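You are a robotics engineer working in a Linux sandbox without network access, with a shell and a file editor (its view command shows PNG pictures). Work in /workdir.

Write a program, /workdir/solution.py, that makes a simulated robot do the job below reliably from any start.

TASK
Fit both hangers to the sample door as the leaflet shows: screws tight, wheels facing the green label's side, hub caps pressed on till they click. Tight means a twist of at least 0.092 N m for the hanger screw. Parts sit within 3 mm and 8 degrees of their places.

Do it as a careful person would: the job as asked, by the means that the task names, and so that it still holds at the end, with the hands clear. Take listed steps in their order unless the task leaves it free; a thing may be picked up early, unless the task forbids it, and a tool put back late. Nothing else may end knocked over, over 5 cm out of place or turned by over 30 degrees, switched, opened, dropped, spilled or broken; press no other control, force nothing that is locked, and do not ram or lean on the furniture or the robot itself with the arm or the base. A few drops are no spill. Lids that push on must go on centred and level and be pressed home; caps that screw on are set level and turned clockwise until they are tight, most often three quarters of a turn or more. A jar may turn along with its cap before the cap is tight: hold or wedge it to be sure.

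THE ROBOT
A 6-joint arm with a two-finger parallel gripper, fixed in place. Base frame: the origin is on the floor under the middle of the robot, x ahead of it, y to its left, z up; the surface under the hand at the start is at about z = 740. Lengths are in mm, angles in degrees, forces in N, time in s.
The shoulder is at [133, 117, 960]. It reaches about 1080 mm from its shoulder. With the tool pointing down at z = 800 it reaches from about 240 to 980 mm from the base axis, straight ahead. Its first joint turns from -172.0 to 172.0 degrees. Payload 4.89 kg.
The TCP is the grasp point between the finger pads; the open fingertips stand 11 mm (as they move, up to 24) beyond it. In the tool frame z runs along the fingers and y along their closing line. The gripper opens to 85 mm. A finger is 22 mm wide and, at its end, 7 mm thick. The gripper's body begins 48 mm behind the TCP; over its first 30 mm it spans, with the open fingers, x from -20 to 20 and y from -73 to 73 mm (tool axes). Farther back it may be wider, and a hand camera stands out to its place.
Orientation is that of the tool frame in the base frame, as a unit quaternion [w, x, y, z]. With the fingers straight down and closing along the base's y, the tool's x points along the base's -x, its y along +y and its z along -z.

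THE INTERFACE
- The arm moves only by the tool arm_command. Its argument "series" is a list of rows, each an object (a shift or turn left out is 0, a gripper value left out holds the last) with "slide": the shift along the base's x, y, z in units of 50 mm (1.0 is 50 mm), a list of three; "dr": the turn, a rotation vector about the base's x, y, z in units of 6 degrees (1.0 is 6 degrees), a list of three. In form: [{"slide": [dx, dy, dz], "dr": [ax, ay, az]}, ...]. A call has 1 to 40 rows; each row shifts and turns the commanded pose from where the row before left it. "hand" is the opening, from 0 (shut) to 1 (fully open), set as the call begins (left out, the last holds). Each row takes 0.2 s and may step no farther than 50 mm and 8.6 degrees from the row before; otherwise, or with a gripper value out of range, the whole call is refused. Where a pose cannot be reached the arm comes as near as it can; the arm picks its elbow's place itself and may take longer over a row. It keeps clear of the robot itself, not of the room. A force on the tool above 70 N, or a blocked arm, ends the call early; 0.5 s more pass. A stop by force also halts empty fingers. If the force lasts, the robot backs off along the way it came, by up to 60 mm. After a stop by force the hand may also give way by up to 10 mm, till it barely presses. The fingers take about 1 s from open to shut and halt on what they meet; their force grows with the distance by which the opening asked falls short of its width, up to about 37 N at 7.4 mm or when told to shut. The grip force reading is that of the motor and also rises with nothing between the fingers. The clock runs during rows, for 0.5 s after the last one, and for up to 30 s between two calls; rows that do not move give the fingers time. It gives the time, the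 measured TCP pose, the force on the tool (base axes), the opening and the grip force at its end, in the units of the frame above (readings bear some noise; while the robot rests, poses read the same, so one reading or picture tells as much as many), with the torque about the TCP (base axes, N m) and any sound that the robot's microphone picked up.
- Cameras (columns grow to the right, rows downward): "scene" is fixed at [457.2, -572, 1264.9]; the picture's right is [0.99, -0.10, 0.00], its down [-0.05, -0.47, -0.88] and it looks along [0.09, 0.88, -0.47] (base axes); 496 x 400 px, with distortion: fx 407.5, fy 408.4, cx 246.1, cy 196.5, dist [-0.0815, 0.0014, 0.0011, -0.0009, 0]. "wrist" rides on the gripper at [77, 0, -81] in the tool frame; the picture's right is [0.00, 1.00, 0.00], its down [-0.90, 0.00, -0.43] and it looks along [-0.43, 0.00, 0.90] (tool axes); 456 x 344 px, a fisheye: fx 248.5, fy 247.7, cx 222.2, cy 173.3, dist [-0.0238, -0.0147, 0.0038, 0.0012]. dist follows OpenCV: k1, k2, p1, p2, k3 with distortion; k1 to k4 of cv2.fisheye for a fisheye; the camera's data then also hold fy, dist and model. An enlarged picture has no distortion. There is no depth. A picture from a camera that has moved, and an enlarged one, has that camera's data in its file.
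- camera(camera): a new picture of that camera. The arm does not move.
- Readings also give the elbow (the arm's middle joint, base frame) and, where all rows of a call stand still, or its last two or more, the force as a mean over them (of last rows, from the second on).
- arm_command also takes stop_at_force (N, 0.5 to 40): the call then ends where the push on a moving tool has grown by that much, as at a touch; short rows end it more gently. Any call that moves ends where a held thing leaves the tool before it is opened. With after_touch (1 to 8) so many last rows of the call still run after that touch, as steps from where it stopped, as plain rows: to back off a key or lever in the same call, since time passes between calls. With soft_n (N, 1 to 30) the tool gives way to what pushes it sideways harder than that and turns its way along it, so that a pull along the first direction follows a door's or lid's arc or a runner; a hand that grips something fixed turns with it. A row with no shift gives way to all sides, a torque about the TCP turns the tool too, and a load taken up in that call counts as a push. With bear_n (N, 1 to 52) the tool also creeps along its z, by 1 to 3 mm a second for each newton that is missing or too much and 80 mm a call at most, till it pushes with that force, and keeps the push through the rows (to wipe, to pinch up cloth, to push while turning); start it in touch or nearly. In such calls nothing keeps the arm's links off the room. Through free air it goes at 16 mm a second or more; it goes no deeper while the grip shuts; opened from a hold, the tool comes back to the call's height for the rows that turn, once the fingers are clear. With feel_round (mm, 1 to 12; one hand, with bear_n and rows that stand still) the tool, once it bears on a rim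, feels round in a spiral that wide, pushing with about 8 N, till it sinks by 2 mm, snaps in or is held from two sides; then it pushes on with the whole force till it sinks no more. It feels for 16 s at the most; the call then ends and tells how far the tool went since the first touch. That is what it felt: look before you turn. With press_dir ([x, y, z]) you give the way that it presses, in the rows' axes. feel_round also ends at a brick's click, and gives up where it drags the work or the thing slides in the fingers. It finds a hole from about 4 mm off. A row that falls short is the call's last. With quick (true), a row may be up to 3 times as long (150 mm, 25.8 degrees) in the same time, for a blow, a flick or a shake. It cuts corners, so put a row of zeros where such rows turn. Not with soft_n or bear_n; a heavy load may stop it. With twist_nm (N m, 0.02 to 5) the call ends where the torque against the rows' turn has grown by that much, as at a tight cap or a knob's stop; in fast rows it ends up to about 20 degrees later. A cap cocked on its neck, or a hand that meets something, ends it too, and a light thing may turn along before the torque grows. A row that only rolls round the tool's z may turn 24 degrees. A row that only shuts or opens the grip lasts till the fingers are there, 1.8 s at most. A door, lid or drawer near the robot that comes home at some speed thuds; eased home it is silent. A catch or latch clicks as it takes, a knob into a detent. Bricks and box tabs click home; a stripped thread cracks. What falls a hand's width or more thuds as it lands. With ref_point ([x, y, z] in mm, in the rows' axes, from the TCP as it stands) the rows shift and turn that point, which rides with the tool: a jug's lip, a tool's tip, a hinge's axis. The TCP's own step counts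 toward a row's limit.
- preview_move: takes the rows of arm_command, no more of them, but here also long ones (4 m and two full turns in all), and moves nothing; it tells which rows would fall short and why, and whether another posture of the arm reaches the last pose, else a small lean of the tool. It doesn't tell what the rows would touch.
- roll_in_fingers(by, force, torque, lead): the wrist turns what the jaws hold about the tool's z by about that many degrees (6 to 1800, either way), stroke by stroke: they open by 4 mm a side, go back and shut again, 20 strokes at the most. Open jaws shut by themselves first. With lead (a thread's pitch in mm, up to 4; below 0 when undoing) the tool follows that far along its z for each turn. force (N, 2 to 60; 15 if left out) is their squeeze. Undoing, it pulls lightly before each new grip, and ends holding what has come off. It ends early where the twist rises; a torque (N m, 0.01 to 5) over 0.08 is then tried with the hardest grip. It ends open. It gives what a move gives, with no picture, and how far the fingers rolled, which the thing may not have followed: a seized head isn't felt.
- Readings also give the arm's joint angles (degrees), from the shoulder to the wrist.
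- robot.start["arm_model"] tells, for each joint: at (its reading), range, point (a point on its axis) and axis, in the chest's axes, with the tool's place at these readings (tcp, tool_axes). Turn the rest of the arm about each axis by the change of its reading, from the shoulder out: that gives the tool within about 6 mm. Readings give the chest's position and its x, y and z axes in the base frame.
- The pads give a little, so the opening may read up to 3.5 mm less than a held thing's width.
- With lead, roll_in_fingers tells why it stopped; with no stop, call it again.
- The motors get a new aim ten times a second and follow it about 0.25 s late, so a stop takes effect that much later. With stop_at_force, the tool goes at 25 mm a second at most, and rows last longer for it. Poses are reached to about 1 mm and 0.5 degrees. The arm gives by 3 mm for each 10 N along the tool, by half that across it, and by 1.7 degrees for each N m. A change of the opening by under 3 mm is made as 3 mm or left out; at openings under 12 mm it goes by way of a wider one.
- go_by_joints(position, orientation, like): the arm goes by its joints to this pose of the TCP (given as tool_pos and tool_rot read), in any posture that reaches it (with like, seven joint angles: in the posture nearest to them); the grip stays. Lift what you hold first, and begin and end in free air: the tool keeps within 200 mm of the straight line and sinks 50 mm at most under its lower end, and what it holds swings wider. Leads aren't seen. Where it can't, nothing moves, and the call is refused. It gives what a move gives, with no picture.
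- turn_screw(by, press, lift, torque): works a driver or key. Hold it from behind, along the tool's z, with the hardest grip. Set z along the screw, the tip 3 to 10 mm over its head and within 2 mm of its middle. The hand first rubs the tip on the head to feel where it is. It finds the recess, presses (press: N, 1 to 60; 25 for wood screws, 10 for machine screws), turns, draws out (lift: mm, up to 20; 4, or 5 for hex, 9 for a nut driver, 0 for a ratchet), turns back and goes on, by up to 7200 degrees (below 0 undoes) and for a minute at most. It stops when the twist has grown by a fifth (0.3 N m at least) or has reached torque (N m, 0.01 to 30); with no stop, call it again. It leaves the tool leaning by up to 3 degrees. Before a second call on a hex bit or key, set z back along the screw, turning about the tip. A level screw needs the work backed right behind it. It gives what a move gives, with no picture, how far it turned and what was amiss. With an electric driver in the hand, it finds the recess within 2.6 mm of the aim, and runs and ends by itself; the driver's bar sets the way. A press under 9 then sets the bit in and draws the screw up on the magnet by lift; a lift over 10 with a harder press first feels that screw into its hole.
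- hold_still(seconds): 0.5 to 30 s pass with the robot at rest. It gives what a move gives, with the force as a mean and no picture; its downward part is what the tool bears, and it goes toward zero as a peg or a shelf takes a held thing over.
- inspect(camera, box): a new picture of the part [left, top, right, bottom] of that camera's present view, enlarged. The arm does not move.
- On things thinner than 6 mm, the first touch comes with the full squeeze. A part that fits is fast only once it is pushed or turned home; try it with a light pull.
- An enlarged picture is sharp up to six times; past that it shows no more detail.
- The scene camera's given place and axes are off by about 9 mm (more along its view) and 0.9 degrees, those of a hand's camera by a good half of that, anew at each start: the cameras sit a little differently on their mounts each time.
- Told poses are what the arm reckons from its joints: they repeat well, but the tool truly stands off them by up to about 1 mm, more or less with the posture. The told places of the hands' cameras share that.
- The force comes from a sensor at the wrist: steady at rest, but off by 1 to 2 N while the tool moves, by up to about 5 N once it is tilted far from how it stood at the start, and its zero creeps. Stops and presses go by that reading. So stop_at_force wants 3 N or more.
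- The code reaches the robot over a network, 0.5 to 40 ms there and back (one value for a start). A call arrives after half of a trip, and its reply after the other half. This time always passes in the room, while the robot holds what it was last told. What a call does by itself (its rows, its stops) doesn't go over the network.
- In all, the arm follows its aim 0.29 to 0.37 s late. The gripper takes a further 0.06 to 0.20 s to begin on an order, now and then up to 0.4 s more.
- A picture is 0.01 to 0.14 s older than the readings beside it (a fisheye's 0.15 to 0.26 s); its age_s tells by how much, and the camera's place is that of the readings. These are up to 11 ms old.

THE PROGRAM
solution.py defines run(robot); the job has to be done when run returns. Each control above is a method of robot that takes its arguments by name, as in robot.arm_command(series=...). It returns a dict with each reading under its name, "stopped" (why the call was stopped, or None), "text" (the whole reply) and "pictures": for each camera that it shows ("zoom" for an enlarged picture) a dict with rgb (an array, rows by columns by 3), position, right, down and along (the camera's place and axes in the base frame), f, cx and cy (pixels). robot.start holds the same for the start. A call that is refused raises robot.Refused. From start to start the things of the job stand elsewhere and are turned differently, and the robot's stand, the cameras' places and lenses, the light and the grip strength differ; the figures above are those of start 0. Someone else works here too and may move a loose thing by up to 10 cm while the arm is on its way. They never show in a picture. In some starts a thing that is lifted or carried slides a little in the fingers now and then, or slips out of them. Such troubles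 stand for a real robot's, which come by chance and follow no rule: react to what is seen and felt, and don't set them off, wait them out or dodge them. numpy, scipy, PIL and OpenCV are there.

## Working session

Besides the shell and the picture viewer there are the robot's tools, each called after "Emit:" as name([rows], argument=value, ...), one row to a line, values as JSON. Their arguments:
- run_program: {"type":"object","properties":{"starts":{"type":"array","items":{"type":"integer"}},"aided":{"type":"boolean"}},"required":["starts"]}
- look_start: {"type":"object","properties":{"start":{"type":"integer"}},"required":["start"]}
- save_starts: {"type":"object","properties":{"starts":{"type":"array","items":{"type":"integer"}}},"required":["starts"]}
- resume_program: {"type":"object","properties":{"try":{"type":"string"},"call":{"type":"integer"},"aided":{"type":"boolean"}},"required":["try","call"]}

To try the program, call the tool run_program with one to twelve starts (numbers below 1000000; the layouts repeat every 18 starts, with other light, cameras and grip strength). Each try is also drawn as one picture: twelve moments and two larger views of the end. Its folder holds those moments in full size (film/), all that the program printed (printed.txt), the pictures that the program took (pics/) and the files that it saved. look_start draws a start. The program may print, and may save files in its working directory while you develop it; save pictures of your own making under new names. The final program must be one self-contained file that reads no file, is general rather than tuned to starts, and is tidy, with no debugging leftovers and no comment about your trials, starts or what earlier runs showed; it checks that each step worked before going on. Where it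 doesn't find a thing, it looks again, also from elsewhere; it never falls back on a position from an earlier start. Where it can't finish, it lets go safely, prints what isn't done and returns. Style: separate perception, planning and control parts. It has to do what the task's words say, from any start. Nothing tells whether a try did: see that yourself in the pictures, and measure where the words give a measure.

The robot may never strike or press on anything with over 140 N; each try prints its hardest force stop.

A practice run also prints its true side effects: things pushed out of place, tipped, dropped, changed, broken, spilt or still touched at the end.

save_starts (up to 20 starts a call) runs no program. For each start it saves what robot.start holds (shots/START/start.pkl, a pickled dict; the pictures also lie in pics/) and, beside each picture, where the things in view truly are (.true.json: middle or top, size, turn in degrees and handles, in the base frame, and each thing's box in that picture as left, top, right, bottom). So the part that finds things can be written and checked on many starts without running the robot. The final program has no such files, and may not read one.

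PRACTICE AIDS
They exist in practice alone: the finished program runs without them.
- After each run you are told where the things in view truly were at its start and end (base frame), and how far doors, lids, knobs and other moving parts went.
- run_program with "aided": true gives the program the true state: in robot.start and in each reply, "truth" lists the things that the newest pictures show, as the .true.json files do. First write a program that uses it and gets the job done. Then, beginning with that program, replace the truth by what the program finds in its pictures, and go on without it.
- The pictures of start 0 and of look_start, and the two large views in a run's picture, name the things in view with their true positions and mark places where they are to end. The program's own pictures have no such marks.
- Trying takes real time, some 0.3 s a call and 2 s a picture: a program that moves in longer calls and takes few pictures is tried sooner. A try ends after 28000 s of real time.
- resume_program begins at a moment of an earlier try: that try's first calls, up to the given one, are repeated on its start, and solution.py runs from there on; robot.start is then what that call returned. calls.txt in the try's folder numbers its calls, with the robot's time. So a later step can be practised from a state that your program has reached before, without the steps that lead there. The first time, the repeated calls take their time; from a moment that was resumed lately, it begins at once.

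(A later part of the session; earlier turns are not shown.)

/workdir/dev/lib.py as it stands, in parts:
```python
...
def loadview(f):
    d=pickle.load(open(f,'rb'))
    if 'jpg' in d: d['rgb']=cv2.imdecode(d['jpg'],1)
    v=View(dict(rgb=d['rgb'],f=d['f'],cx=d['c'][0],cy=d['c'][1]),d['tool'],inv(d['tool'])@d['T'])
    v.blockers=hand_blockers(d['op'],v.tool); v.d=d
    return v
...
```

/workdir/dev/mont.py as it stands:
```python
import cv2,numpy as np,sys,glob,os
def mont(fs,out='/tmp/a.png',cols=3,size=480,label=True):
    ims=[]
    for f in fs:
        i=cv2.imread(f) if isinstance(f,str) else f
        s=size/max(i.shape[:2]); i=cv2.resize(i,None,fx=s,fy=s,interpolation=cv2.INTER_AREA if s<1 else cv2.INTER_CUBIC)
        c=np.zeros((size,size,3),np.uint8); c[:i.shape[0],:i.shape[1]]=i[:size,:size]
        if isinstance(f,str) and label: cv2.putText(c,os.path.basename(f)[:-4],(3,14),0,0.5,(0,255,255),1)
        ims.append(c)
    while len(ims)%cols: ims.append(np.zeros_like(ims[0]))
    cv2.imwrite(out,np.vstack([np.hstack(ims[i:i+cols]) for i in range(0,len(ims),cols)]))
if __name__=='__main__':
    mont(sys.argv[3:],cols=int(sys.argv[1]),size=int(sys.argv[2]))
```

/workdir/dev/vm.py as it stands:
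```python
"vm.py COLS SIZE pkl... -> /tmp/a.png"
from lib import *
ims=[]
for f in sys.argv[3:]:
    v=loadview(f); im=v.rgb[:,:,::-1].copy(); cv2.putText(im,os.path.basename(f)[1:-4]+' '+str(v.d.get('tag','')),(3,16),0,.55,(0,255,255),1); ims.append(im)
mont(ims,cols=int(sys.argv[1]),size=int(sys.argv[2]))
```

Emit:
run_program(starts=[12,13,14,15,16,17,19,22,23,24,27,26], aided=true)

```text
start 12: the program ran to its end; ended at 1652 s after 1109 calls; force stops 0; side effects: none; picture: runs/045_start12/film.png
truly, at the start (base frame, mm): hanger bracket middle [557.0, 718.0, 753.0], turned -105.0 degrees; axle post middle [659.0, 629.0, 755.0], turned 33.0 degrees; nylon wheel middle [473.0, 465.0, 745.0], turned 179.0 degrees; hanger bracket middle [724.0, 717.0, 753.0], turned 92.0 degrees; axle post middle [619.0, 435.0, 755.0], turned 146.0 degrees; nylon wheel middle [549.0, 180.0, 745.0], turned 145.0 degrees; hub cap middle [565.0, 449.0, 745.0], turned -173.0 degrees; electric cross screwdriver middle [781.0, 104.0, 899.0], turned -94.0 degrees; way bar (green end pushed in: it drives in; red: o middle [776.0, 104.0, 848.0], slid to 5.0 (shut -5.0, open 5.0); rubber door stop middle [635.0, -60.0, 750.0], turned -90.0 degrees; screw block middle [620.0, 140.0, 750.0], turned -90.0 degrees; fittings box lid flap middle [627.0, -173.0, 741.0], turned to 0.0 degrees (shut 90.0, open 0.0); pull handle middle [760.0, -60.0, 750.0], turned -2.0 degrees; tool block middle [782.0, 104.0, 775.0], turned -94.0 degrees; fittings box left lid wing middle [511.0, -261.0, 741.0], turned to 0.0 degrees (shut 90.0, open 0.0)
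truly, at the end (base frame, mm): hanger bracket middle [685.0, 525.0, 855.0], turned 90.0 degrees; axle post middle [674.0, 525.0, 872.0], turned -90.0 degrees; nylon wheel middle [671.0, 525.0, 888.0], turned -76.0 degrees; hanger bracket middle [685.0, 295.0, 855.0], turned -90.0 degrees; axle post middle [674.0, 295.0, 872.0], turned -90.0 degrees; nylon wheel middle [671.0, 295.0, 888.0], turned 90.0 degrees; hanger screw middle [685.0, 497.0, 839.0], turned -143.0 degrees; hanger screw middle [685.0, 323.0, 839.0], turned 71.0 degrees; hub cap middle [660.0, 295.0, 889.0], turned 90.0 degrees; hanger screw middle [685.0, 267.0, 839.0], turned -140.0 degrees; hanger screw middle [685.0, 553.0, 839.0], turned 96.0 degrees; hub cap middle [660.0, 525.0, 889.0], turned 91.0 degrees; electric cross screwdriver middle [782.0, 107.0, 899.0], turned -94.0 degrees; way bar (green end pushed in: it drives in; red: o middle [777.0, 106.0, 848.0], slid to 5.0 (shut -5.0, open 5.0); screw block middle [620.0, 140.0, 750.0], turned -90.0 degrees; electric cross screwdriver shaft middle [782.0, 105.0, 795.0], turned to -8830.8 degrees (shut 0.0, open 360.0)
truly, parts that move: way bar (green end pushed in: it drives in; red: o slides from -5 (shut) to 5 (open) mm: 5 at the start, 5 to 5 on the way, 5 at the end; fittings box lid flap turns from 90 (shut) to 0 (open) degrees: 0 at the start, 0 to 0 on the way, 0 at the end; fittings box left lid wing turns from 90 (shut) to 0 (open) degrees: 0 at the start, 0 to 0 on the way, 0 at the end; electric cross screwdriver shaft turns from 0 (shut) to 360 (open) degrees: -0 at the start, -8830.8 to -0 on the way, -8830.8 at the end; fittings box right lid wing turns from 90 (shut) to 0 (open) degrees: 0 at the start, 0 to 0 on the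 way, 0 at the end
Setback: a bracket has been moved.
Setback: a move was cut short.
Both hangers are fitted.

start 13: the program ran to its end; ended at 1521 s after 980 calls; force stops 0; side effects: none; picture: runs/045_start13/film.png
truly, at the start (base frame, mm): hanger bracket middle [872.0, -41.0, 753.0], turned 168.0 degrees; axle post middle [742.0, -220.0, 755.0], turned 157.0 degrees; nylon wheel middle [1005.0, -134.0, 745.0], turned -9.0 degrees; hanger bracket middle [764.0, -50.0, 753.0], turned -60.0 degrees; axle post middle [662.0, -90.0, 755.0], turned -13.0 degrees; hub cap middle [536.0, -297.0, 745.0], turned -21.0 degrees; hub cap middle [465.0, -406.0, 745.0], turned 5.0 degrees; screw block middle [538.0, -410.0, 750.0], turned -135.0 degrees; electric cross screwdriver middle [684.0, -567.0, 899.0], turned -113.0 degrees; way bar (green end pushed in: it drives in; red: o middle [680.0, -565.0, 848.0], slid to 5.0 (shut -5.0, open 5.0)
truly, at the end (base frame, mm): hanger bracket middle [856.0, -183.0, 855.0], turned -135.0 degrees; axle post middle [848.0, -175.0, 872.0], turned -135.0 degrees; nylon wheel middle [684.0, -336.0, 888.0], turned 45.0 degrees; hanger bracket middle [693.0, -346.0, 855.0], turned 45.0 degrees; axle post middle [685.0, -338.0, 872.0], turned -135.0 degrees; nylon wheel middle [846.0, -173.0, 888.0], turned -135.0 degrees; hanger screw middle [875.0, -164.0, 839.0], turned 41.0 degrees; hanger screw middle [673.0, -366.0, 839.0], turned 174.0 degrees; hub cap middle [838.0, -165.0, 889.0], turned 45.0 degrees; hanger screw middle [713.0, -326.0, 839.0], turned 0.0 degrees; hanger screw middle [836.0, -203.0, 839.0], turned -155.0 degrees; hub cap middle [676.0, -329.0, 889.0], turned -135.0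 degrees; electric cross screwdriver middle [687.0, -566.0, 899.0], turned -113.0 degrees; way bar (green end pushed in: it drives in; red: o middle [682.0, -565.0, 849.0], slid to 5.0 (shut -5.0, open 5.0); screw block middle [538.0, -410.0, 750.0], turned -135.0 degrees; electric cross screwdriver shaft middle [686.0, -567.0, 795.0], turned to -8994.7 degrees (shut 0.0, open 360.0)
truly, parts that move: way bar (green end pushed in: it drives in; red: o slides from -5 (shut) to 5 (open) mm: 5 at the start, 5 to 5 on the way, 5 at the end; electric cross screwdriver shaft turns from 0 (shut) to 360 (open) degrees: -0 at the start, -8994.7 to -0 on the way, -8994.7 at the end; fittings box lid flap turns from 90 (shut) to 0 (open) degrees: 0 at the start, 0 to 0 on the way, 0 at the end; fittings box left lid wing turns from 90 (shut) to 0 (open) degrees: 0 at the start, 0 to 0 on the way, 0 at the end; fittings box lid turns from 90 (shut) to 0 (open) degrees: 0 at the start, 0 to 0 on the way, 0 at the end
Both hangers are fitted.

start 14: the program ran to its end; ended at 688 s after 483 calls; force stops 0; side effects: hg screw2 is still touched; picture: runs/045_start14/film.png
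truly, at the start (base frame, mm): hanger bracket middle [648.0, 725.0, 753.0], turned -52.0 degrees; axle post middle [449.0, 713.0, 755.0], turned -79.0 degrees; nylon wheel middle [512.0, 437.0, 745.0], turned 20.0 degrees; hanger bracket middle [629.0, 642.0, 753.0], turned -16.0 degrees; axle post middle [457.0, 578.0, 755.0], turned 78.0 degrees; nylon wheel middle [715.0, 401.0, 745.0], turned -180.0 degrees; hub cap middle [588.0, 328.0, 745.0], turned -145.0 degrees; hub cap middle [473.0, 246.0, 745.0], turned 72.0 degrees
truly, at the end (base frame, mm): hanger bracket middle [635.0, 525.0, 855.0], turned 90.0 degrees; axle post middle [449.0, 713.0, 755.0], turned -79.0 degrees; nylon wheel middle [512.0, 437.0, 745.0], turned 20.0 degrees; hanger bracket middle [635.0, 295.0, 855.0], turned 90.0 degrees; axle post middle [457.0, 578.0, 755.0], turned 78.0 degrees; nylon wheel middle [715.0, 401.0, 745.0], turned -180.0 degrees; hanger screw middle [635.0, 497.0, 851.0], turned -74.0 degrees; hanger screw middle [492.0, 334.0, 794.0], turned 175.0 degrees; hub cap middle [588.0, 328.0, 745.0], turned -145.0 degrees; hanger screw middle [635.0, 553.0, 851.0], turned 119.0 degrees; hub cap middle [473.0, 246.0, 745.0], turned 72.0 degrees; tool block middle [711.0, 100.0, 775.0], turned -55.0 degrees; electric cross screwdriver middle [710.0, 99.0, 899.0], turned -55.0 degrees; pull handle middle [710.0, -60.0, 750.0], turned -2.0 degrees
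truly, parts that move: way bar (green end pushed in: it drives in; red: o slides from -5 (shut) to 5 (open) mm: 5 at the start, 5 to 5 on the way, 5 at the end; electric cross screwdriver shaft turns from 0 (shut) to 360 (open) degrees: -0 at the start, -0 to -0 on the way, -0 at the end; fittings box lid flap turns from 90 (shut) to 0 (open) degrees: 0 at the start, 0 to 0 on the way, 0 at the end
Setback: a bracket has been moved.
Setback: a move was cut short.
Setback: a move was cut short.
Setback: a screw slid in the fingers.
Setback: there is no place for a screw.
Setback: there is no place for a screw.
Setback: there is no place for a screw.
Setback: there is no place for a screw.
Setback: there is no place for a screw.
Setback: there is no place for a screw.
Setback: there is no place for a screw.
Setback: there is no place for a screw.
Setback: there is no place for a screw.
Setback: there is no place for a screw.
Setback: there is no place for a screw.
Stopped: all tries to fit the right bracket's right screw failed.
Stopped: there is no place for a screw.
Stopped: there is no place for a screw.
Stopped: there is no place for a screw.
Not done: fit the right bracket's right screw, tighten the left bracket's left screw, tighten the left bracket's right screw, tighten the right bracket's left screw, tighten the right bracket's right screw, fit the left post, fit the right post, fit the left wheel, fit the right wheel, fit the left cap, fit the right cap.

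start 15: the program ran to its end; ended at 1470 s after 988 calls; force stops 0; side effects: none; picture: runs/045_start15/film.png
truly, at the start (base frame, mm): hanger bracket middle [692.0, 699.0, 753.0], turned -94.0 degrees; axle post middle [691.0, 595.0, 755.0], turned 85.0 degrees; nylon wheel middle [454.0, 222.0, 745.0], turned -26.0 degrees; hanger bracket middle [567.0, 610.0, 753.0], turned -110.0 degrees; axle post middle [463.0, 368.0, 755.0], turned -128.0 degrees; nylon wheel middle [520.0, 176.0, 745.0], turned 4.0 degrees; hanger screw middle [483.0, 3.0, 743.0], turned 115.0 degrees; hanger screw middle [505.0, 71.0, 743.0], turned 123.0 degrees; hub cap middle [560.0, 538.0, 745.0], turned 65.0 degrees; hanger screw middle [517.0, -86.0, 743.0], turned 158.0 degrees; hub cap middle [583.0, 371.0, 745.0], turned 112.0 degrees; electric cross screwdriver middle [687.0, -26.0, 899.0], turned -100.0 degrees; way bar (green end pushed in: it drives in; red: o middle [682.0, -26.0, 848.0], slid to 5.0 (shut -5.0, open 5.0); screw block middle [570.0, 40.0, 750.0], turned -90.0 degrees; tool block middle [688.0, -27.0, 775.0], turned -100.0 degrees; rubber door stop middle [585.0, -160.0, 750.0], turned -90.0 degrees
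truly, at the end (base frame, mm): hanger bracket middle [635.0, 195.0, 855.0], turned 90.0 degrees; axle post middle [624.0, 425.0, 872.0], turned -90.0 degrees; nylon wheel middle [583.0, 349.0, 745.0], turned -41.0 degrees; hanger bracket middle [635.0, 425.0, 855.0], turned 90.0 degrees; axle post middle [624.0, 195.0, 872.0], turned -90.0 degrees; nylon wheel middle [621.0, 425.0, 889.0], turned -90.0 degrees; hanger screw middle [635.0, 223.0, 839.0], turned 46.0 degrees; hub cap middle [560.0, 538.0, 745.0], turned 65.0 degrees; hanger screw middle [635.0, 167.0, 839.0], turned -141.0 degrees; hub cap middle [584.0, 374.0, 745.0], turned 115.0 degrees; hanger leaflet middle [886.0, 479.0, 873.0], turned -102.0 degrees; screw block middle [570.0, 40.0, 750.0], turned -90.0 degrees; way bar (green end pushed in: it drives in; red: o middle [681.0, -26.0, 848.0], slid to 5.0 (shut -5.0, open 5.0); electric cross screwdriver middle [685.0, -26.0, 899.0], turned -100.0 degrees; electric cross screwdriver shaft middle [687.0, -27.0, 795.0], turned to -8982.3 degrees (shut 0.0, open 360.0); tool block middle [688.0, -27.0, 775.0], turned -100.0 degrees
truly, parts that move: way bar (green end pushed in: it drives in; red: o slides from -5 (shut) to 5 (open) mm: 5 at the start, 5 to 5 on the way, 5 at the end; electric cross screwdriver shaft turns from 0 (shut) to 360 (open) degrees: -0 at the start, -8982.3 to -0 on the way, -8982.3 at the end; fittings box lid flap turns from 90 (shut) to 0 (open) degrees: 0 at the start, 0 to 0 on the way, 0 at the end
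Setback: a move was cut short.
Setback: a screw slid in the fingers.
Setback: a move was cut short.
Setback: the hand cannot get at a wheel.
Setback: the hand cannot get at a wheel.
Setback: the hand cannot get at a wheel.
Setback: the hand cannot get at a wheel.
Setback: the hand cannot get at a wheel.
Setback: the hand cannot get at a wheel.
Setback: the hand cannot get at a wheel.
Setback: the hand cannot get at a wheel.
Setback: the hand cannot get at a wheel.
Setback: the hand cannot get at a wheel.
Setback: the hand cannot get at a wheel.
Setback: the hand cannot get at a wheel.
Setback: the hand cannot get at a wheel.
Stopped: all tries to fit the right post failed.
Not done: fit the right post, fit the right wheel, fit the left cap, fit the right cap.

start 16: the program ran to its end; ended at 1397 s after 904 calls; force stops 0; side effects: none; picture: runs/045_start16/film.png
truly, at the start (base frame, mm): hanger bracket middle [718.0, 730.0, 753.0], turned 163.0 degrees; axle post middle [530.0, 529.0, 755.0], turned -56.0 degrees; nylon wheel middle [791.0, 549.0, 745.0], turned 150.0 degrees; hanger bracket middle [578.0, 621.0, 753.0], turned -15.0 degrees; axle post middle [594.0, 485.0, 755.0], turned 1.0 degrees; nylon wheel middle [569.0, 196.0, 745.0], turned 176.0 degrees; hanger screw middle [660.0, 257.0, 743.0], turned -165.0 degrees; hanger screw middle [605.0, 418.0, 743.0], turned 128.0 degrees; hub cap middle [582.0, 130.0, 745.0], turned 63.0 degrees; hanger screw middle [554.0, 62.0, 743.0], turned 84.0 degrees; hanger screw middle [626.0, 174.0, 743.0], turned 145.0 degrees; hub cap middle [581.0, 276.0, 745.0], turned 99.0 degrees
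truly, at the end (base frame, mm): hanger bracket middle [735.0, 425.0, 855.0], turned 90.0 degrees; axle post middle [724.0, 195.0, 872.0], turned -90.0 degrees; nylon wheel middle [721.0, 425.0, 888.0], turned -122.0 degrees; hanger bracket middle [735.0, 195.0, 855.0], turned 90.0 degrees; axle post middle [724.0, 425.0, 872.0], turned -90.0 degrees; nylon wheel middle [721.0, 195.0, 888.0], turned 90.0 degrees; hanger screw middle [735.0, 397.0, 839.0], turned -110.0 degrees; hanger screw middle [735.0, 453.0, 839.0], turned 58.0 degrees; hub cap middle [710.0, 195.0, 889.0], turned -90.0 degrees; hanger screw middle [735.0, 167.0, 839.0], turned -156.0 degrees; hanger screw middle [735.0, 223.0, 839.0], turned 39.0 degrees; hub cap middle [710.0, 425.0, 889.0], turned 90.0 degrees; electric cross screwdriver middle [788.0, 61.0, 899.0], turned -127.0 degrees; way bar (green end pushed in: it drives in; red: o middle [785.0, 65.0, 848.0], slid to 5.0 (shut -5.0, open 5.0); electric cross screwdriver shaft middle [789.0, 62.0, 795.0], turned to -9008.3 degrees (shut 0.0, open 360.0); tool block middle [790.0, 63.0, 775.0], turned -127.0 degrees
truly, parts that move: way bar (green end pushed in: it drives in; red: o slides from -5 (shut) to 5 (open) mm: 5 at the start, 5 to 5 on the way, 5 at the end; electric cross screwdriver shaft turns from 0 (shut) to 360 (open) degrees: -0 at the start, -9008.3 to -0 on the way, -9008.3 at the end
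Setback: a bracket has been moved.
Both hangers are fitted.

start 17: the program ran to its end; ended at 1260 s after 879 calls; force stops 0; side effects: none; picture: runs/045_start17/film.png
truly, at the start (base frame, mm): hanger bracket middle [721.0, 628.0, 753.0], turned 35.0 degrees; axle post middle [486.0, 400.0, 755.0], turned 25.0 degrees; nylon wheel middle [616.0, 587.0, 745.0], turned 11.0 degrees; hanger bracket middle [418.0, 510.0, 753.0], turned -138.0 degrees; axle post middle [689.0, 413.0, 755.0], turned -172.0 degrees; nylon wheel middle [474.0, 273.0, 745.0], turned -61.0 degrees; hanger screw middle [370.0, 197.0, 743.0], turned -164.0 degrees; hub cap middle [379.0, 351.0, 745.0], turned -70.0 degrees; hub cap middle [424.0, 269.0, 745.0], turned -133.0 degrees; electric cross screwdriver middle [751.0, 104.0, 899.0], turned -61.0 degrees; way bar (green end pushed in: it drives in; red: o middle [747.0, 101.0, 848.0], slid to 5.0 (shut -5.0, open 5.0); rubber door stop middle [535.0, -110.0, 750.0], turned -90.0 degrees; pull handle middle [660.0, -110.0, 750.0], turned -2.0 degrees; screw block middle [520.0, 90.0, 750.0], turned -90.0 degrees; tool block middle [752.0, 104.0, 775.0], turned -61.0 degrees; fittings box lid flap middle [527.0, -223.0, 741.0], turned to 0.0 degrees (shut 90.0, open 0.0)
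truly, at the end (base frame, mm): hanger bracket middle [585.0, 245.0, 855.0], turned 90.0 degrees; axle post middle [573.0, 245.0, 872.0], turned -90.0 degrees; nylon wheel middle [571.0, 475.0, 889.0], turned -90.0 degrees; hanger bracket middle [585.0, 475.0, 855.0], turned -90.0 degrees; axle post middle [574.0, 475.0, 872.0], turned -90.0 degrees; nylon wheel middle [570.0, 245.0, 889.0], turned -90.0 degrees; hanger screw middle [585.0, 217.0, 839.0], turned -109.0 degrees; hanger screw middle [585.0, 503.0, 839.0], turned 42.0 degrees; hub cap middle [560.0, 475.0, 889.0], turned -90.0 degrees; hanger screw middle [585.0, 273.0, 839.0], turned 41.0 degrees; hanger screw middle [585.0, 447.0, 839.0], turned 145.0 degrees; hub cap middle [560.0, 245.0, 889.0], turned -90.0 degrees; electric cross screwdriver middle [750.0, 106.0, 899.0], turned -61.0 degrees; way bar (green end pushed in: it drives in; red: o middle [747.0, 103.0, 848.0], slid to 5.0 (shut -5.0, open 5.0); screw block middle [520.0, 90.0, 750.0], turned -90.0 degrees; electric cross screwdriver shaft middle [752.0, 104.0, 795.0], turned to -8948.3 degrees (shut 0.0, open 360.0)
truly, parts that move: way bar (green end pushed in: it drives in; red: o slides from -5 (shut) to 5 (open) mm: 5 at the start, 5 to 5 on the way, 5 at the end; fittings box lid flap turns from 90 (shut) to 0 (open) degrees: 0 at the start, 0 to 0 on the way, 0 at the end; electric cross screwdriver shaft turns from 0 (shut) to 360 (open) degrees: -0 at the start, -8948.3 to -0 on the way, -8948.3 at the end; fittings box left lid wing turns from 90 (shut) to 0 (open) degrees: 0 at the start, 0 to 0 on the way, 0 at the end; fittings box lid turns from 90 (shut) to 0 (open) degrees: 0 at the start, 0 to 0 on the way, 0 at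 the end
Setback: the fingers missed a screw.
Both hangers are fitted.

start 19: the program ran to its end; ended at 2069 s after 1410 calls; force stops 0; side effects: none; picture: runs/045_start19/film.png
truly, at the start (base frame, mm): hanger bracket middle [673.0, 639.0, 753.0], turned 60.0 degrees; nylon wheel middle [601.0, 457.0, 745.0], turned -41.0 degrees; hanger bracket middle [590.0, 377.0, 753.0], turned -145.0 degrees; axle post middle [502.0, 483.0, 755.0], turned 8.0 degrees; nylon wheel middle [646.0, 232.0, 745.0], turned -78.0 degrees; hanger screw middle [527.0, 242.0, 743.0], turned 82.0 degrees; hanger screw middle [845.0, 23.0, 743.0], turned 108.0 degrees; hub cap middle [693.0, 329.0, 745.0], turned 100.0 degrees; hanger screw middle [636.0, 123.0, 744.0], turned -175.0 degrees; hanger screw middle [577.0, 82.0, 743.0], turned -178.0 degrees; hub cap middle [672.0, 281.0, 745.0], turned -19.0 degrees
truly, at the end (base frame, mm): hanger bracket middle [735.0, 195.0, 855.0], turned 90.0 degrees; nylon wheel middle [601.0, 457.0, 745.0], turned -41.0 degrees; hanger bracket middle [735.0, 425.0, 855.0], turned -90.0 degrees; axle post middle [724.0, 425.0, 872.0], turned -90.0 degrees; nylon wheel middle [646.0, 232.0, 745.0], turned -78.0 degrees; hanger screw middle [735.0, 453.0, 839.0], turned 88.0 degrees; hanger screw middle [735.0, 223.0, 839.0], turned -170.0 degrees; hub cap middle [693.0, 329.0, 745.0], turned 100.0 degrees; hanger screw middle [735.0, 397.0, 839.0], turned -109.0 degrees; hub cap middle [672.0, 281.0, 745.0], turned -19.0 degrees; electric cross screwdriver shaft middle [845.0, 137.0, 795.0], turned to -9059.5 degrees (shut 0.0, open 360.0); hanger leaflet middle [969.0, 454.0, 873.0], turned -76.0 degrees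; way bar (green end pushed in: it drives in; red: o middle [839.0, 136.0, 848.0], slid to 5.0 (shut -5.0, open 5.0); tool block middle [845.0, 138.0, 775.0], turned -86.0 degrees; electric cross screwdriver middle [842.0, 136.0, 899.0], turned -86.0 degrees; screw block middle [670.0, 40.0, 750.0], turned -90.0 degrees
truly, parts that move: way bar (green end pushed in: it drives in; red: o slides from -5 (shut) to 5 (open) mm: 5 at the start, 5 to 5 on the way, 5 at the end; electric cross screwdriver shaft turns from 0 (shut) to 360 (open) degrees: -0 at the start, -9059.5 to -0 on the way, -9059.5 at the end; fittings box lid flap turns from 90 (shut) to 0 (open) degrees: 0 at the start, 0 to 0 on the way, 0 at the end; fittings box lid turns from 90 (shut) to 0 (open) degrees: 0 at the start, 0 to 0 on the way, 0 at the end; fittings box left lid wing turns from 90 (shut) to 0 (open) degrees: 0 at the start, 0 to 0 on the way, 0 at the end
Setback: a screw has been moved.
Setback: a move was cut short.
Setback: a post has been moved.
Setback: a post has been moved.
Setback: a post has been moved.
Setback: a post has been moved.
Setback: the hand cannot get at a post.
Setback: the hand cannot get at a post.
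Setback: a post has been moved.
Setback: a post has been moved.
Setback: a post has been moved.
Setback: a post has been moved.
Setback: a post has been moved.
Setback: a post has been moved.
Setback: a post has been moved.
Stopped: all tries to fit the right post failed.
Not done: fit the right post, fit the left wheel, fit the right wheel, fit the left cap, fit the right cap.

start 22: the program ran to its end; ended at 1535 s after 1019 calls; force stops 0; side effects: none; picture: runs/045_start22/film.png
truly, at the start (base frame, mm): hanger bracket middle [590.0, 541.0, 753.0], turned 106.0 degrees; axle post middle [761.0, 619.0, 755.0], turned 131.0 degrees; nylon wheel middle [581.0, 390.0, 745.0], turned 76.0 degrees; hanger bracket middle [595.0, 662.0, 753.0], turned 77.0 degrees; axle post middle [734.0, 713.0, 755.0], turned -119.0 degrees; nylon wheel middle [544.0, 295.0, 745.0], turned -4.0 degrees; hanger screw middle [480.0, 284.0, 743.0], turned 63.0 degrees; hub cap middle [522.0, 201.0, 745.0], turned -86.0 degrees; hanger screw middle [590.0, 12.0, 743.0], turned -128.0 degrees; hub cap middle [501.0, 111.0, 745.0], turned -163.0 degrees
truly, at the end (base frame, mm): hanger bracket middle [685.0, 525.0, 855.0], turned -90.0 degrees; axle post middle [673.0, 526.0, 872.0], turned -90.0 degrees; nylon wheel middle [671.0, 526.0, 889.0], turned -90.0 degrees; hanger bracket middle [685.0, 295.0, 855.0], turned 90.0 degrees; axle post middle [673.0, 296.0, 872.0], turned -90.0 degrees; nylon wheel middle [671.0, 296.0, 888.0], turned -90.0 degrees; hanger screw middle [685.0, 323.0, 839.0], turned 71.0 degrees; hanger screw middle [685.0, 497.0, 839.0], turned -139.0 degrees; hub cap middle [659.0, 526.0, 889.0], turned -90.0 degrees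; hanger screw middle [685.0, 267.0, 839.0], turned -66.0 degrees; hanger screw middle [685.0, 553.0, 839.0], turned 100.0 degrees; hub cap middle [660.0, 296.0, 889.0], turned 90.0 degrees; electric cross screwdriver middle [732.0, 112.0, 899.0], turned -69.0 degrees; way bar (green end pushed in: it drives in; red: o middle [727.0, 109.0, 848.0], slid to 5.0 (shut -5.0, open 5.0); screw block middle [620.0, 140.0, 750.0], turned -90.0 degrees; electric cross screwdriver shaft middle [732.0, 109.0, 795.0], turned to -8849.5 degrees (shut 0.0, open 360.0)
truly, parts that move: way bar (green end pushed in: it drives in; red: o slides from -5 (shut) to 5 (open) mm: 5 at the start, 5 to 5 on the way, 5 at the end; electric cross screwdriver shaft turns from 0 (shut) to 360 (open) degrees: -0 at the start, -8849.5 to -0 on the way, -8849.5 at the end; fittings box lid flap turns from 90 (shut) to 0 (open) degrees: 0 at the start, 0 to 0 on the way, 0 at the end
Both hangers are fitted.

start 23: the program ran to its end; ended at 1702 s after 1116 calls; force stops 0; side effects: none; picture: runs/045_start23/film.png
truly, at the start (base frame, mm): hanger bracket middle [946.0, -264.0, 753.0], turned -26.0 degrees; axle post middle [655.0, -238.0, 755.0], turned 2.0 degrees; nylon wheel middle [697.0, -442.0, 745.0], turned 26.0 degrees; hanger bracket middle [859.0, -326.0, 753.0], turned -16.0 degrees; axle post middle [768.0, 2.0, 755.0], turned -130.0 degrees; nylon wheel middle [737.0, -85.0, 745.0], turned 68.0 degrees; hanger screw middle [476.0, -387.0, 743.0], turned 84.0 degrees; hub cap middle [445.0, -448.0, 745.0], turned 107.0 degrees; hub cap middle [787.0, -141.0, 745.0], turned -62.0 degrees
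truly, at the end (base frame, mm): hanger bracket middle [856.0, -184.0, 855.0], turned -135.0 degrees; axle post middle [685.0, -338.0, 872.0], turned -135.0 degrees; nylon wheel middle [684.0, -336.0, 889.0], turned 45.0 degrees; hanger bracket middle [693.0, -346.0, 855.0], turned 45.0 degrees; axle post middle [848.0, -175.0, 872.0], turned -135.0 degrees; nylon wheel middle [846.0, -173.0, 889.0], turned 45.0 degrees; hanger screw middle [875.0, -164.0, 839.0], turned 69.0 degrees; hanger screw middle [673.0, -366.0, 839.0], turned 177.0 degrees; hub cap middle [676.0, -328.0, 889.0], turned -135.0 degrees; hanger screw middle [713.0, -326.0, 839.0], turned 25.0 degrees; hanger screw middle [836.0, -203.0, 839.0], turned -154.0 degrees; hub cap middle [838.0, -165.0, 889.0], turned 45.0 degrees; electric cross screwdriver middle [607.0, -528.0, 899.0], turned -133.0 degrees; way bar (green end pushed in: it drives in; red: o middle [603.0, -526.0, 848.0], slid to 5.0 (shut -5.0, open 5.0); screw block middle [538.0, -410.0, 750.0], turned -135.0 degrees; electric cross screwdriver shaft middle [606.0, -529.0, 795.0], turned to -8994.5 degrees (shut 0.0, open 360.0)
truly, parts that move: way bar (green end pushed in: it drives in; red: o slides from -5 (shut) to 5 (open) mm: 5 at the start, 5 to 5 on the way, 5 at the end; electric cross screwdriver shaft turns from 0 (shut) to 360 (open) degrees: -0 at the start, -8994.5 to -0 on the way, -8994.5 at the end; fittings box lid flap turns from 90 (shut) to 0 (open) degrees: 0 at the start, 0 to 0 on the way, 0 at the end; fittings box lid turns from 90 (shut) to 0 (open) degrees: 0 at the start, 0 to 0 on the way, 0 at the end; fittings box right lid wing turns from 90 (shut) to 0 (open) degrees: 0 at the start, 0 to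 0 on the way, 0 at the end; fittings box left lid wing turns from 90 (shut) to 0 (open) degrees: 0 at the start, 0 to 0 on the way, 0 at the end; fittings box left back ear turns from 90 (shut) to 0 (open) degrees: 0 at the start, 0 to 0 on the way, 0 at the end
Both hangers are fitted.

start 24: the program ran to its end; ended at 1619 s after 1070 calls; force stops 0; side effects: none; picture: runs/045_start24/film.png
truly, at the start (base frame, mm): hanger bracket middle [710.0, 556.0, 753.0], turned 180.0 degrees; axle post middle [459.0, 494.0, 755.0], turned -27.0 degrees; nylon wheel middle [611.0, 611.0, 745.0], turned -48.0 degrees; hanger bracket middle [616.0, 705.0, 753.0], turned 135.0 degrees; nylon wheel middle [477.0, 112.0, 745.0], turned 180.0 degrees; hanger screw middle [483.0, 322.0, 743.0], turned -123.0 degrees; hanger screw middle [479.0, 229.0, 743.0], turned 42.0 degrees; hanger screw middle [542.0, 270.0, 743.0], turned 33.0 degrees; hub cap middle [522.0, 53.0, 745.0], turned 163.0 degrees; electric cross screwdriver middle [755.0, 130.0, 899.0], turned -90.0 degrees; way bar (green end pushed in: it drives in; red: o middle [750.0, 130.0, 848.0], slid to 5.0 (shut -5.0, open 5.0); screw block middle [570.0, 90.0, 750.0], turned -90.0 degrees; rubber door stop middle [585.0, -110.0, 750.0], turned -90.0 degrees; tool block middle [756.0, 130.0, 775.0], turned -90.0 degrees; pull handle middle [710.0, -110.0, 750.0], turned -2.0 degrees; fittings box lid flap middle [577.0, -223.0, 741.0], turned to 0.0 degrees (shut 90.0, open 0.0)
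truly, at the end (base frame, mm): hanger bracket middle [635.0, 475.0, 855.0], turned -90.0 degrees; axle post middle [624.0, 245.0, 872.0], turned -90.0 degrees; nylon wheel middle [621.0, 474.0, 889.0], turned 90.0 degrees; hanger bracket middle [635.0, 245.0, 855.0], turned 90.0 degrees; axle post middle [624.0, 474.0, 872.0], turned -90.0 degrees; nylon wheel middle [621.0, 245.0, 888.0], turned 83.0 degrees; hanger screw middle [635.0, 273.0, 839.0], turned 41.0 degrees; hanger screw middle [635.0, 447.0, 839.0], turned -110.0 degrees; hub cap middle [610.0, 474.0, 889.0], turned -90.0 degrees; electric cross screwdriver shaft middle [755.0, 130.0, 795.0], turned to -8874.1 degrees (shut 0.0, open 360.0); way bar (green end pushed in: it drives in; red: o middle [750.0, 129.0, 848.0], slid to 5.0 (shut -5.0, open 5.0); tool block middle [756.0, 130.0, 775.0], turned -90.0 degrees; electric cross screwdriver middle [754.0, 128.0, 899.0], turned -90.0 degrees; screw block middle [570.0, 90.0, 750.0], turned -90.0 degrees; hanger leaflet middle [914.0, 473.0, 873.0], turned -81.0 degrees; pull handle middle [710.0, -110.0, 750.0], turned -2.0 degrees
truly, parts that move: way bar (green end pushed in: it drives in; red: o slides from -5 (shut) to 5 (open) mm: 5 at the start, 5 to 5 on the way, 5 at the end; fittings box lid flap turns from 90 (shut) to 0 (open) degrees: 0 at the start, 0 to 0 on the way, 0 at the end; electric cross screwdriver shaft turns from 0 (shut) to 360 (open) degrees: -0 at the start, -8874.1 to -0 on the way, -8874.1 at the end; fittings box right lid wing turns from 90 (shut) to 0 (open) degrees: 0 at the start, 0 to 0 on the way, 0 at the end; fittings box left lid wing turns from 90 (shut) to 0 (open) degrees: 0 at the start, 0 to 0 on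 the way, 0 at the end; fittings box left back ear turns from 90 (shut) to 0 (open) degrees: 0 at the start, 0 to 0 on the way, 0 at the end; fittings box lid turns from 90 (shut) to 0 (open) degrees: 0 at the start, 0 to 0 on the way, 0 at the end
Setback: a screw has been moved.
Setback: a cap has been moved.
Setback: a cap has been moved.
Setback: a cap has been moved.
Setback: a cap has been moved.
Setback: a cap has been moved.
Setback: a cap has been moved.
Setback: a cap has been moved.
Setback: a cap has been moved.
Setback: a cap has been moved.
Setback: a cap has been moved.
Setback: a cap has been moved.
Setback: a cap has been moved.
Setback: a cap has been moved.
Stopped: all tries to fit the right wheel failed.
Not done: fit the right wheel, fit the right cap.

start 27: the program ran to its end; ended at 1556 s after 1009 calls; force stops 0; side effects: none; picture: runs/045_start27/film.png
truly, at the start (base frame, mm): hanger bracket middle [676.0, 556.0, 753.0], turned -5.0 degrees; axle post middle [587.0, 666.0, 755.0], turned 27.0 degrees; nylon wheel middle [698.0, 408.0, 745.0], turned 15.0 degrees; hanger bracket middle [538.0, 383.0, 753.0], turned 30.0 degrees; axle post middle [603.0, 245.0, 755.0], turned -47.0 degrees; nylon wheel middle [642.0, 333.0, 745.0], turned -104.0 degrees; hanger screw middle [650.0, 419.0, 743.0], turned -127.0 degrees; hub cap middle [784.0, 150.0, 745.0], turned 41.0 degrees; hub cap middle [554.0, 119.0, 745.0], turned -59.0 degrees; electric cross screwdriver middle [771.0, 44.0, 899.0], turned -87.0 degrees; way bar (green end pushed in: it drives in; red: o middle [766.0, 43.0, 848.0], slid to 5.0 (shut -5.0, open 5.0); screw block middle [670.0, 90.0, 750.0], turned -90.0 degrees; tool block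 middle [772.0, 44.0, 775.0], turned -87.0 degrees; rubber door stop middle [685.0, -110.0, 750.0], turned -90.0 degrees
truly, at the end (base frame, mm): hanger bracket middle [735.0, 475.0, 855.0], turned 90.0 degrees; axle post middle [724.0, 474.0, 872.0], turned -90.0 degrees; nylon wheel middle [721.0, 474.0, 889.0], turned -90.0 degrees; hanger bracket middle [735.0, 245.0, 855.0], turned 90.0 degrees; axle post middle [723.0, 245.0, 872.0], turned -90.0 degrees; nylon wheel middle [721.0, 245.0, 888.0], turned 90.0 degrees; hanger screw middle [735.0, 503.0, 839.0], turned -155.0 degrees; hanger screw middle [735.0, 447.0, 839.0], turned -140.0 degrees; hub cap middle [710.0, 474.0, 889.0], turned 90.0 degrees; hanger screw middle [735.0, 273.0, 839.0], turned 69.0 degrees; hanger screw middle [735.0, 217.0, 839.0], turned -157.0 degrees; hub cap middle [710.0, 245.0, 889.0], turned -90.0 degrees; electric cross screwdriver middle [771.0, 41.0, 899.0], turned -87.0 degrees; way bar (green end pushed in: it drives in; red: o middle [766.0, 42.0, 848.0], slid to 5.0 (shut -5.0, open 5.0); screw block middle [670.0, 90.0, 750.0], turned -90.0 degrees; electric cross screwdriver shaft middle [772.0, 43.0, 795.0], turned to -9013.2 degrees (shut 0.0, open 360.0)
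truly, parts that move: way bar (green end pushed in: it drives in; red: o slides from -5 (shut) to 5 (open) mm: 5 at the start, 5 to 5 on the way, 5 at the end; fittings box lid flap turns from 90 (shut) to 0 (open) degrees: 0 at the start, 0 to 0 on the way, 0 at the end; electric cross screwdriver shaft turns from 0 (shut) to 360 (open) degrees: -0 at the start, -9013.2 to -0 on the way, -9013.2 at the end
Setback: a bracket slid in the fingers.
Setback: a move was cut short.
Setback: a screw slid in the fingers.
Setback: a screw has been moved.
Both hangers are fitted.

start 26: the program ran to its end; ended at 1908 s after 1255 calls; force stops 0; side effects: none; picture: runs/045_start26/film.png
truly, at the start (base frame, mm): hanger bracket middle [450.0, 670.0, 753.0], turned -17.0 degrees; axle post middle [508.0, 597.0, 755.0], turned -60.0 degrees; nylon wheel middle [571.0, 363.0, 745.0], turned -82.0 degrees; hanger bracket middle [519.0, 442.0, 753.0], turned 18.0 degrees; axle post middle [583.0, 559.0, 755.0], turned 99.0 degrees; nylon wheel middle [710.0, 308.0, 745.0], turned 126.0 degrees; hanger screw middle [576.0, 319.0, 743.0], turned 139.0 degrees; hanger screw middle [508.0, 263.0, 743.0], turned 145.0 degrees; hub cap middle [591.0, 431.0, 745.0], turned -53.0 degrees; hanger screw middle [521.0, 387.0, 743.0], turned 61.0 degrees; hanger screw middle [486.0, 331.0, 743.0], turned -152.0 degrees; hub cap middle [417.0, 326.0, 745.0], turned 108.0 degrees; electric cross screwdriver middle [652.0, 16.0, 899.0], turned -84.0 degrees; way bar (green end pushed in: it drives in; red: o middle [647.0, 16.0, 848.0], slid to 5.0 (shut -5.0, open 5.0); tool block middle [653.0, 16.0, 775.0], turned -84.0 degrees; screw block middle [570.0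, 90.0, 750.0], turned -90.0 degrees
truly, at the end (base frame, mm): hanger bracket middle [635.0, 245.0, 855.0], turned 90.0 degrees; axle post middle [624.0, 245.0, 872.0], turned -90.0 degrees; nylon wheel middle [620.0, 475.0, 888.0], turned 90.0 degrees; hanger bracket middle [635.0, 475.0, 855.0], turned 90.0 degrees; axle post middle [623.0, 475.0, 872.0], turned -90.0 degrees; nylon wheel middle [621.0, 245.0, 889.0], turned -90.0 degrees; hanger screw middle [635.0, 217.0, 839.0], turned -152.0 degrees; hanger screw middle [635.0, 273.0, 839.0], turned 42.0 degrees; hub cap middle [610.0, 475.0, 889.0], turned 90.0 degrees; hanger screw middle [635.0, 503.0, 839.0], turned 69.0 degrees; hanger screw middle [635.0, 447.0, 839.0], turned -111.0 degrees; hub cap middle [610.0, 245.0, 889.0], turned 90.0 degrees; electric cross screwdriver middle [655.0, 15.0, 899.0], turned -83.0 degrees; way bar (green end pushed in: it drives in; red: o middle [649.0, 15.0, 849.0], slid to 5.0 (shut -5.0, open 5.0); screw block middle [570.0, 90.0, 750.0], turned -90.0 degrees; electric cross screwdriver shaft middle [653.0, 17.0, 795.0], turned to -8978.4 degrees (shut 0.0, open 360.0)
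truly, parts that move: way bar (green end pushed in: it drives in; red: o slides from -5 (shut) to 5 (open) mm: 5 at the start, 5 to 5 on the way, 5 at the end; electric cross screwdriver shaft turns from 0 (shut) to 360 (open) degrees: -0 at the start, -8978.4 to -0 on the way, -8978.4 at the end; fittings box lid flap turns from 90 (shut) to 0 (open) degrees: 0 at the start, 0 to 0 on the way, 0 at the end; fittings box lid turns from 90 (shut) to 0 (open) degrees: 0 at the start, 0 to 0 on the way, 0 at the end; fittings box left lid wing turns from 90 (shut) to 0 (open) degrees: 0 at the start, 0 to 0 on the way, 0 at the end; fittings box right lid wing turns from 90 (shut) to 0 (open) degrees: 0 at the start, 0 to 0 on the way, 0 at the end
Setback: a bracket slid in the fingers.
Setback: the fingers missed a screw.
Setback: a move was cut short.
Both hangers are fitted.
```

```bash
cd /workdir; grep -H -E "left the tool|slid|slipped|missed" runs/045_*/log.txt | grep SETBACK | sed -E 's/; the commanded pose is now the measured one//; s/runs.045_//; s/.log.txt//' | cut -c1-170; echo; grep -v truth-est runs/045_start14/log.txt | grep -B14 -m1 "no place" | cut -c1-180
```

```text
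start12:[226] SETBACK a move was cut short stopped in row 6: the held thing left the tool [] at [358.  69.  45.]
start14:[126] SETBACK a move was cut short stopped in row 7: the held thing left the tool ['heard: thud'] at [314. -11. 102.]
start14:[364] SETBACK a move was cut short stopped in row 28: the held thing left the tool [] at [-102.  132.  -26.]
start14:[469] SETBACK a screw slid in the fingers None [] at [-92. 136. -27.]
start15:[268] SETBACK a move was cut short stopped in row 6: the held thing left the tool [] at [-234.  129.  -19.]
start15:[351] SETBACK a screw slid in the fingers None [] at [-306.  141.  -24.]
start15:[738] SETBACK a move was cut short stopped in row 15: the held thing left the tool ['heard: thud'] at [ 57. 102.  64.]
start17:[238] SETBACK the fingers missed a screw None [] at [-176.   79.  -25.]
start19:[419] SETBACK a move was cut short stopped in row 20: the held thing left the tool ['heard: thud'] at [ -3. 140.  -6.]
start26:[204] SETBACK a bracket slid in the fingers None [] at [-115.   -0.   59.]
start26:[690] SETBACK the fingers missed a screw None [] at [-37.  65. -27.]
start26:[1050] SETBACK a move was cut short stopped in row 40: the held thing left the tool ['heard: thud'] at [-116.   75.   98.]
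start27:[133] SETBACK a bracket slid in the fingers None [] at [115.   0.  60.]
start27:[258] SETBACK a move was cut short stopped in row 15: the held thing left the tool ['heard: thud'] at [ 93.  78. 102.]
start27:[462] SETBACK a screw slid in the fingers None [] at [-291.  142.  -26.]

[423] lie screw [(55, 0.57), (-11, 0.23)]
[423] holds screw [-211.  134.  -98.] 4 {'lean': 12, 'az': -20, 'camup': True, 'w': 9.2, 'op': 21.2, 'cost': 5.9} staging ({'lean': 45, 'az': 160, 'camup': True, 'w': 9.2, 'op': 21
[427] last look [0.38 0.27 0.  ] -4.3 [ 0.51 82.54]
[431] table 0.08 rise 1.06
[433] gripped 8.8 [ 0.07 -0.16  0.22]
[436] in hand [0.5  0.5  0.54] 0 [([-0.3,  0. ], 0.0), ([-0.4,  0.1], -0.7), ([0.1, 4.9], 2.8)]
[453] lie screw [(34, 0.47), (-1, 0.3)]
[453] holds screw [-76. 145. -98.] 6 {'lean': 52, 'az': -69, 'camup': True, 'w': 9.2, 'op': 21.2, 'cost': 1.3} staging None
[458] last look [2.1  1.12 0.  ] 5.0 [ 0.41 82.43]
[464] table 0.08 rise 1.04
[466] gripped 9.2 [-0.1   0.08 -0.28]
[469] in hand [0.43 0.42 0.54] 2 [([-0.6,  0. ], -0.0), ([-0.6, -0.1], -0.5), ([-1.8, 13.7], -17.1)]
[469] SETBACK a screw slid in the fingers None [] at [-92. 136. -27.]
[469] ==== fit the right bracket's right screw
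[470] SETBACK there is no place for a screw None [] at [-92. 136. -27.]
```

```bash
cd /workdir; grep -v -E "truth-est|identify|scan" runs/045_start19/log.txt | grep -B12 -A8 -m1 "post has been moved" | cut -c1-170; echo; grep -v -E "identify|scan" runs/045_start24/log.txt | grep -B6 -A1 -m2 "cap has been moved" | cut -c1-170
```

```text
[646] driven 21.4 the twist has grown ['heard: click'] [ -2.09  -1.63 -21.38] [ 0.46 -0.34  1.26] lean 0.0
[648] twist 0.36 1 [-0.11, -0.02, 0.13]
[650] ==== fit the left post
[655] in hand [0.83 0.83 0.83] 0 [([ 0., -0.], 0.0), ([0., 0.], 0.0), ([0. , 0.1], 0.0)]
[655] driver in hand [  1.56  -1.05 200.38] [0.05 0.01 0.  ] [  0.83 328.03]
[656] block [-0.5   0.35  0.  ] [  0.77 410.87]
[660] driver down (0, 0) 5 59.8 [-0.63  0.79 -3.51]
[662] driver down (0, 0) 8 5.7 [-0.02  0.32 -2.81]
[673] lie post [(319, 0.74), (5, 0.31), (15, 0.33), (116, 0.58)]
[673] holds post [ 27. -44. -87.] 0 [] staging None
[673] rough 34 {'lean': 6, 'az': 0, 'camup': True, 'w': 46.0, 'op': 58.0, 'cost': 2.8}
[678] last look [0. 0. 0.] 0.0 [0. 0.]
[678] SETBACK a post has been moved None ['heard: click'] at [ 29. -45. -29.]
[678] ==== fit the left post
[687] lie post [(282, 0.66), (20, 0.34), (15, 0.33), (65, 0.43)]
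[687] holds post [173. 232. -87.] 10 {'lean': 45, 'az': 98, 'camup': True, 'w': 19, 'op': 31.0, 'cost': 0.6} staging None
[692] last look [-0.38 -0.24  0.  ] 0.2 [  0.7  266.27]
[698] table -0.42 rise 1.42
[700] gripped 18.7 [ 0.13  0.25 -0.28]
[703] in hand [0.66 0.66 0.66] 0 [([-0.1, -0. ], -0.0), ([-0.2, -0.2], -0.6), ([-0.2,  0.3], -0.3)]
[712] in hand [0.67 0.67 0.67] 0 [([ 0., -0.], -0.0), ([-0. , -0.1], -0.5), ([-0.1,  0.5], -0.4)]

[747] ==== fit the left cap
[756] lie cap [(102, 0.76), (19, 0.44), (46, 0.62)]
[756] holds cap [-32. -27. -96.] 0 [] staging None
[756] rough 8 {'lean': 12, 'az': 0, 'camup': True, 'w': 16.0, 'op': 28.0, 'cost': 2.3}
[761] last look [0. 0. 0.] 0.0 [0. 0.]
[761]       truth-est cap [-140.3 -274.4   -0.3] tool [ 136.7 -274.5   30.2]
[761] SETBACK a cap has been moved None [] at [-32. -40. -26.]
[761] ==== fit the left wheel
--
[839] ==== fit the right cap
[848] lie cap [(126, 0.76), (15, 0.4), (69, 0.66)]
[848] holds cap [-32. -27. -96.] 0 [] staging None
[848] rough 8 {'lean': 12, 'az': 0, 'camup': True, 'w': 16.0, 'op': 28.0, 'cost': 2.3}
[853] last look [0. 0. 0.] 0.0 [0. 0.]
[853]       truth-est cap [-52.1 146.7 143.7] tool [  81.3  146.8 -129.3]
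[853] SETBACK a cap has been moved None ['heard: snap'] at [-32. -39. -25.]
[853] ==== fit the right wheel
```

```bash
cd /workdir/dev; d=../runs/045_start14; python mont.py 4 380 $d/o0427.jpg $d/o0436.jpg $d/o0458.jpg $d/o0469.jpg; cp /tmp/a.png /tmp/b.png; python vm.py 4 380 $d/v0419.pkl $d/v0423.pkl $d/v0449.pkl $d/v0453.pkl; python mont.py 1 1520 /tmp/b.png /tmp/a.png 2>/dev/null; python -c "
import cv2,numpy as np
from lib import *
d='../runs/045_start14'
ims=[cv2.resize(cv2.imread(f'{d}/o{n:04d}.jpg'),(380,380)) for n in (427,436,458,469)]
ims2=[cv2.resize(loadview(f'{d}/v{n:04d}.pkl').rgb[:,:,::-1].copy(),(380,380)) for n in (419,423,449,453)]
cv2.imwrite('/tmp/a.png',np.vstack([np.hstack(ims),np.hstack(ims2)]))"; grep -E "lie screw|last look|truth-est" $d/log.txt | cut -c1-100 | tail -22
```

```text
[103] last look [ 1.52 -1.59  0.  ] -0.2 [  0.02 462.2 ]
[103]       truth-est bracket [17.4 84.5 -0.4] tool [86.  -6.6  0.8]
[117] last look [-0.54 -0.45  0.  ] -0.0 [  0.83 464.19]
[148] last look [-0.46 -0.26  0.  ] -0.1 [  0.82 434.97]
[194] last look [ 0.12 -0.14  0.  ] -0.0 [  0.84 462.25]
[245] lie screw [(63, 0.63), (1, 0.3)]
[251] last look [ 0.26 -0.16  0.  ] 0.6 [ 0.6 82.8]
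[299] lie screw [(61, 0.62), (-1, 0.29)]
[303] last look [ 0.13 -0.15  0.  ] -0.0 [ 0.55 82.39]
[340] lie screw [(63, 0.61), (8, 0.35)]
[345] last look [0.34 0.48 0.  ] 1.3 [ 0.49 82.54]
[380] lie screw [(54, 0.59), (-9, 0.24)]
[385] last look [0.06 0.17 0.  ] -0.8 [ 0.64 82.43]
[423] lie screw [(55, 0.57), (-11, 0.23)]
[427] last look [0.38 0.27 0.  ] -4.3 [ 0.51 82.54]
[453] lie screw [(34, 0.47), (-1, 0.3)]
[458] last look [2.1  1.12 0.  ] 5.0 [ 0.41 82.43]
[469]       truth-est hanger screw [ 1.1 -1.8 16. ] tool [ 11.4   0.2 -11.5]
```

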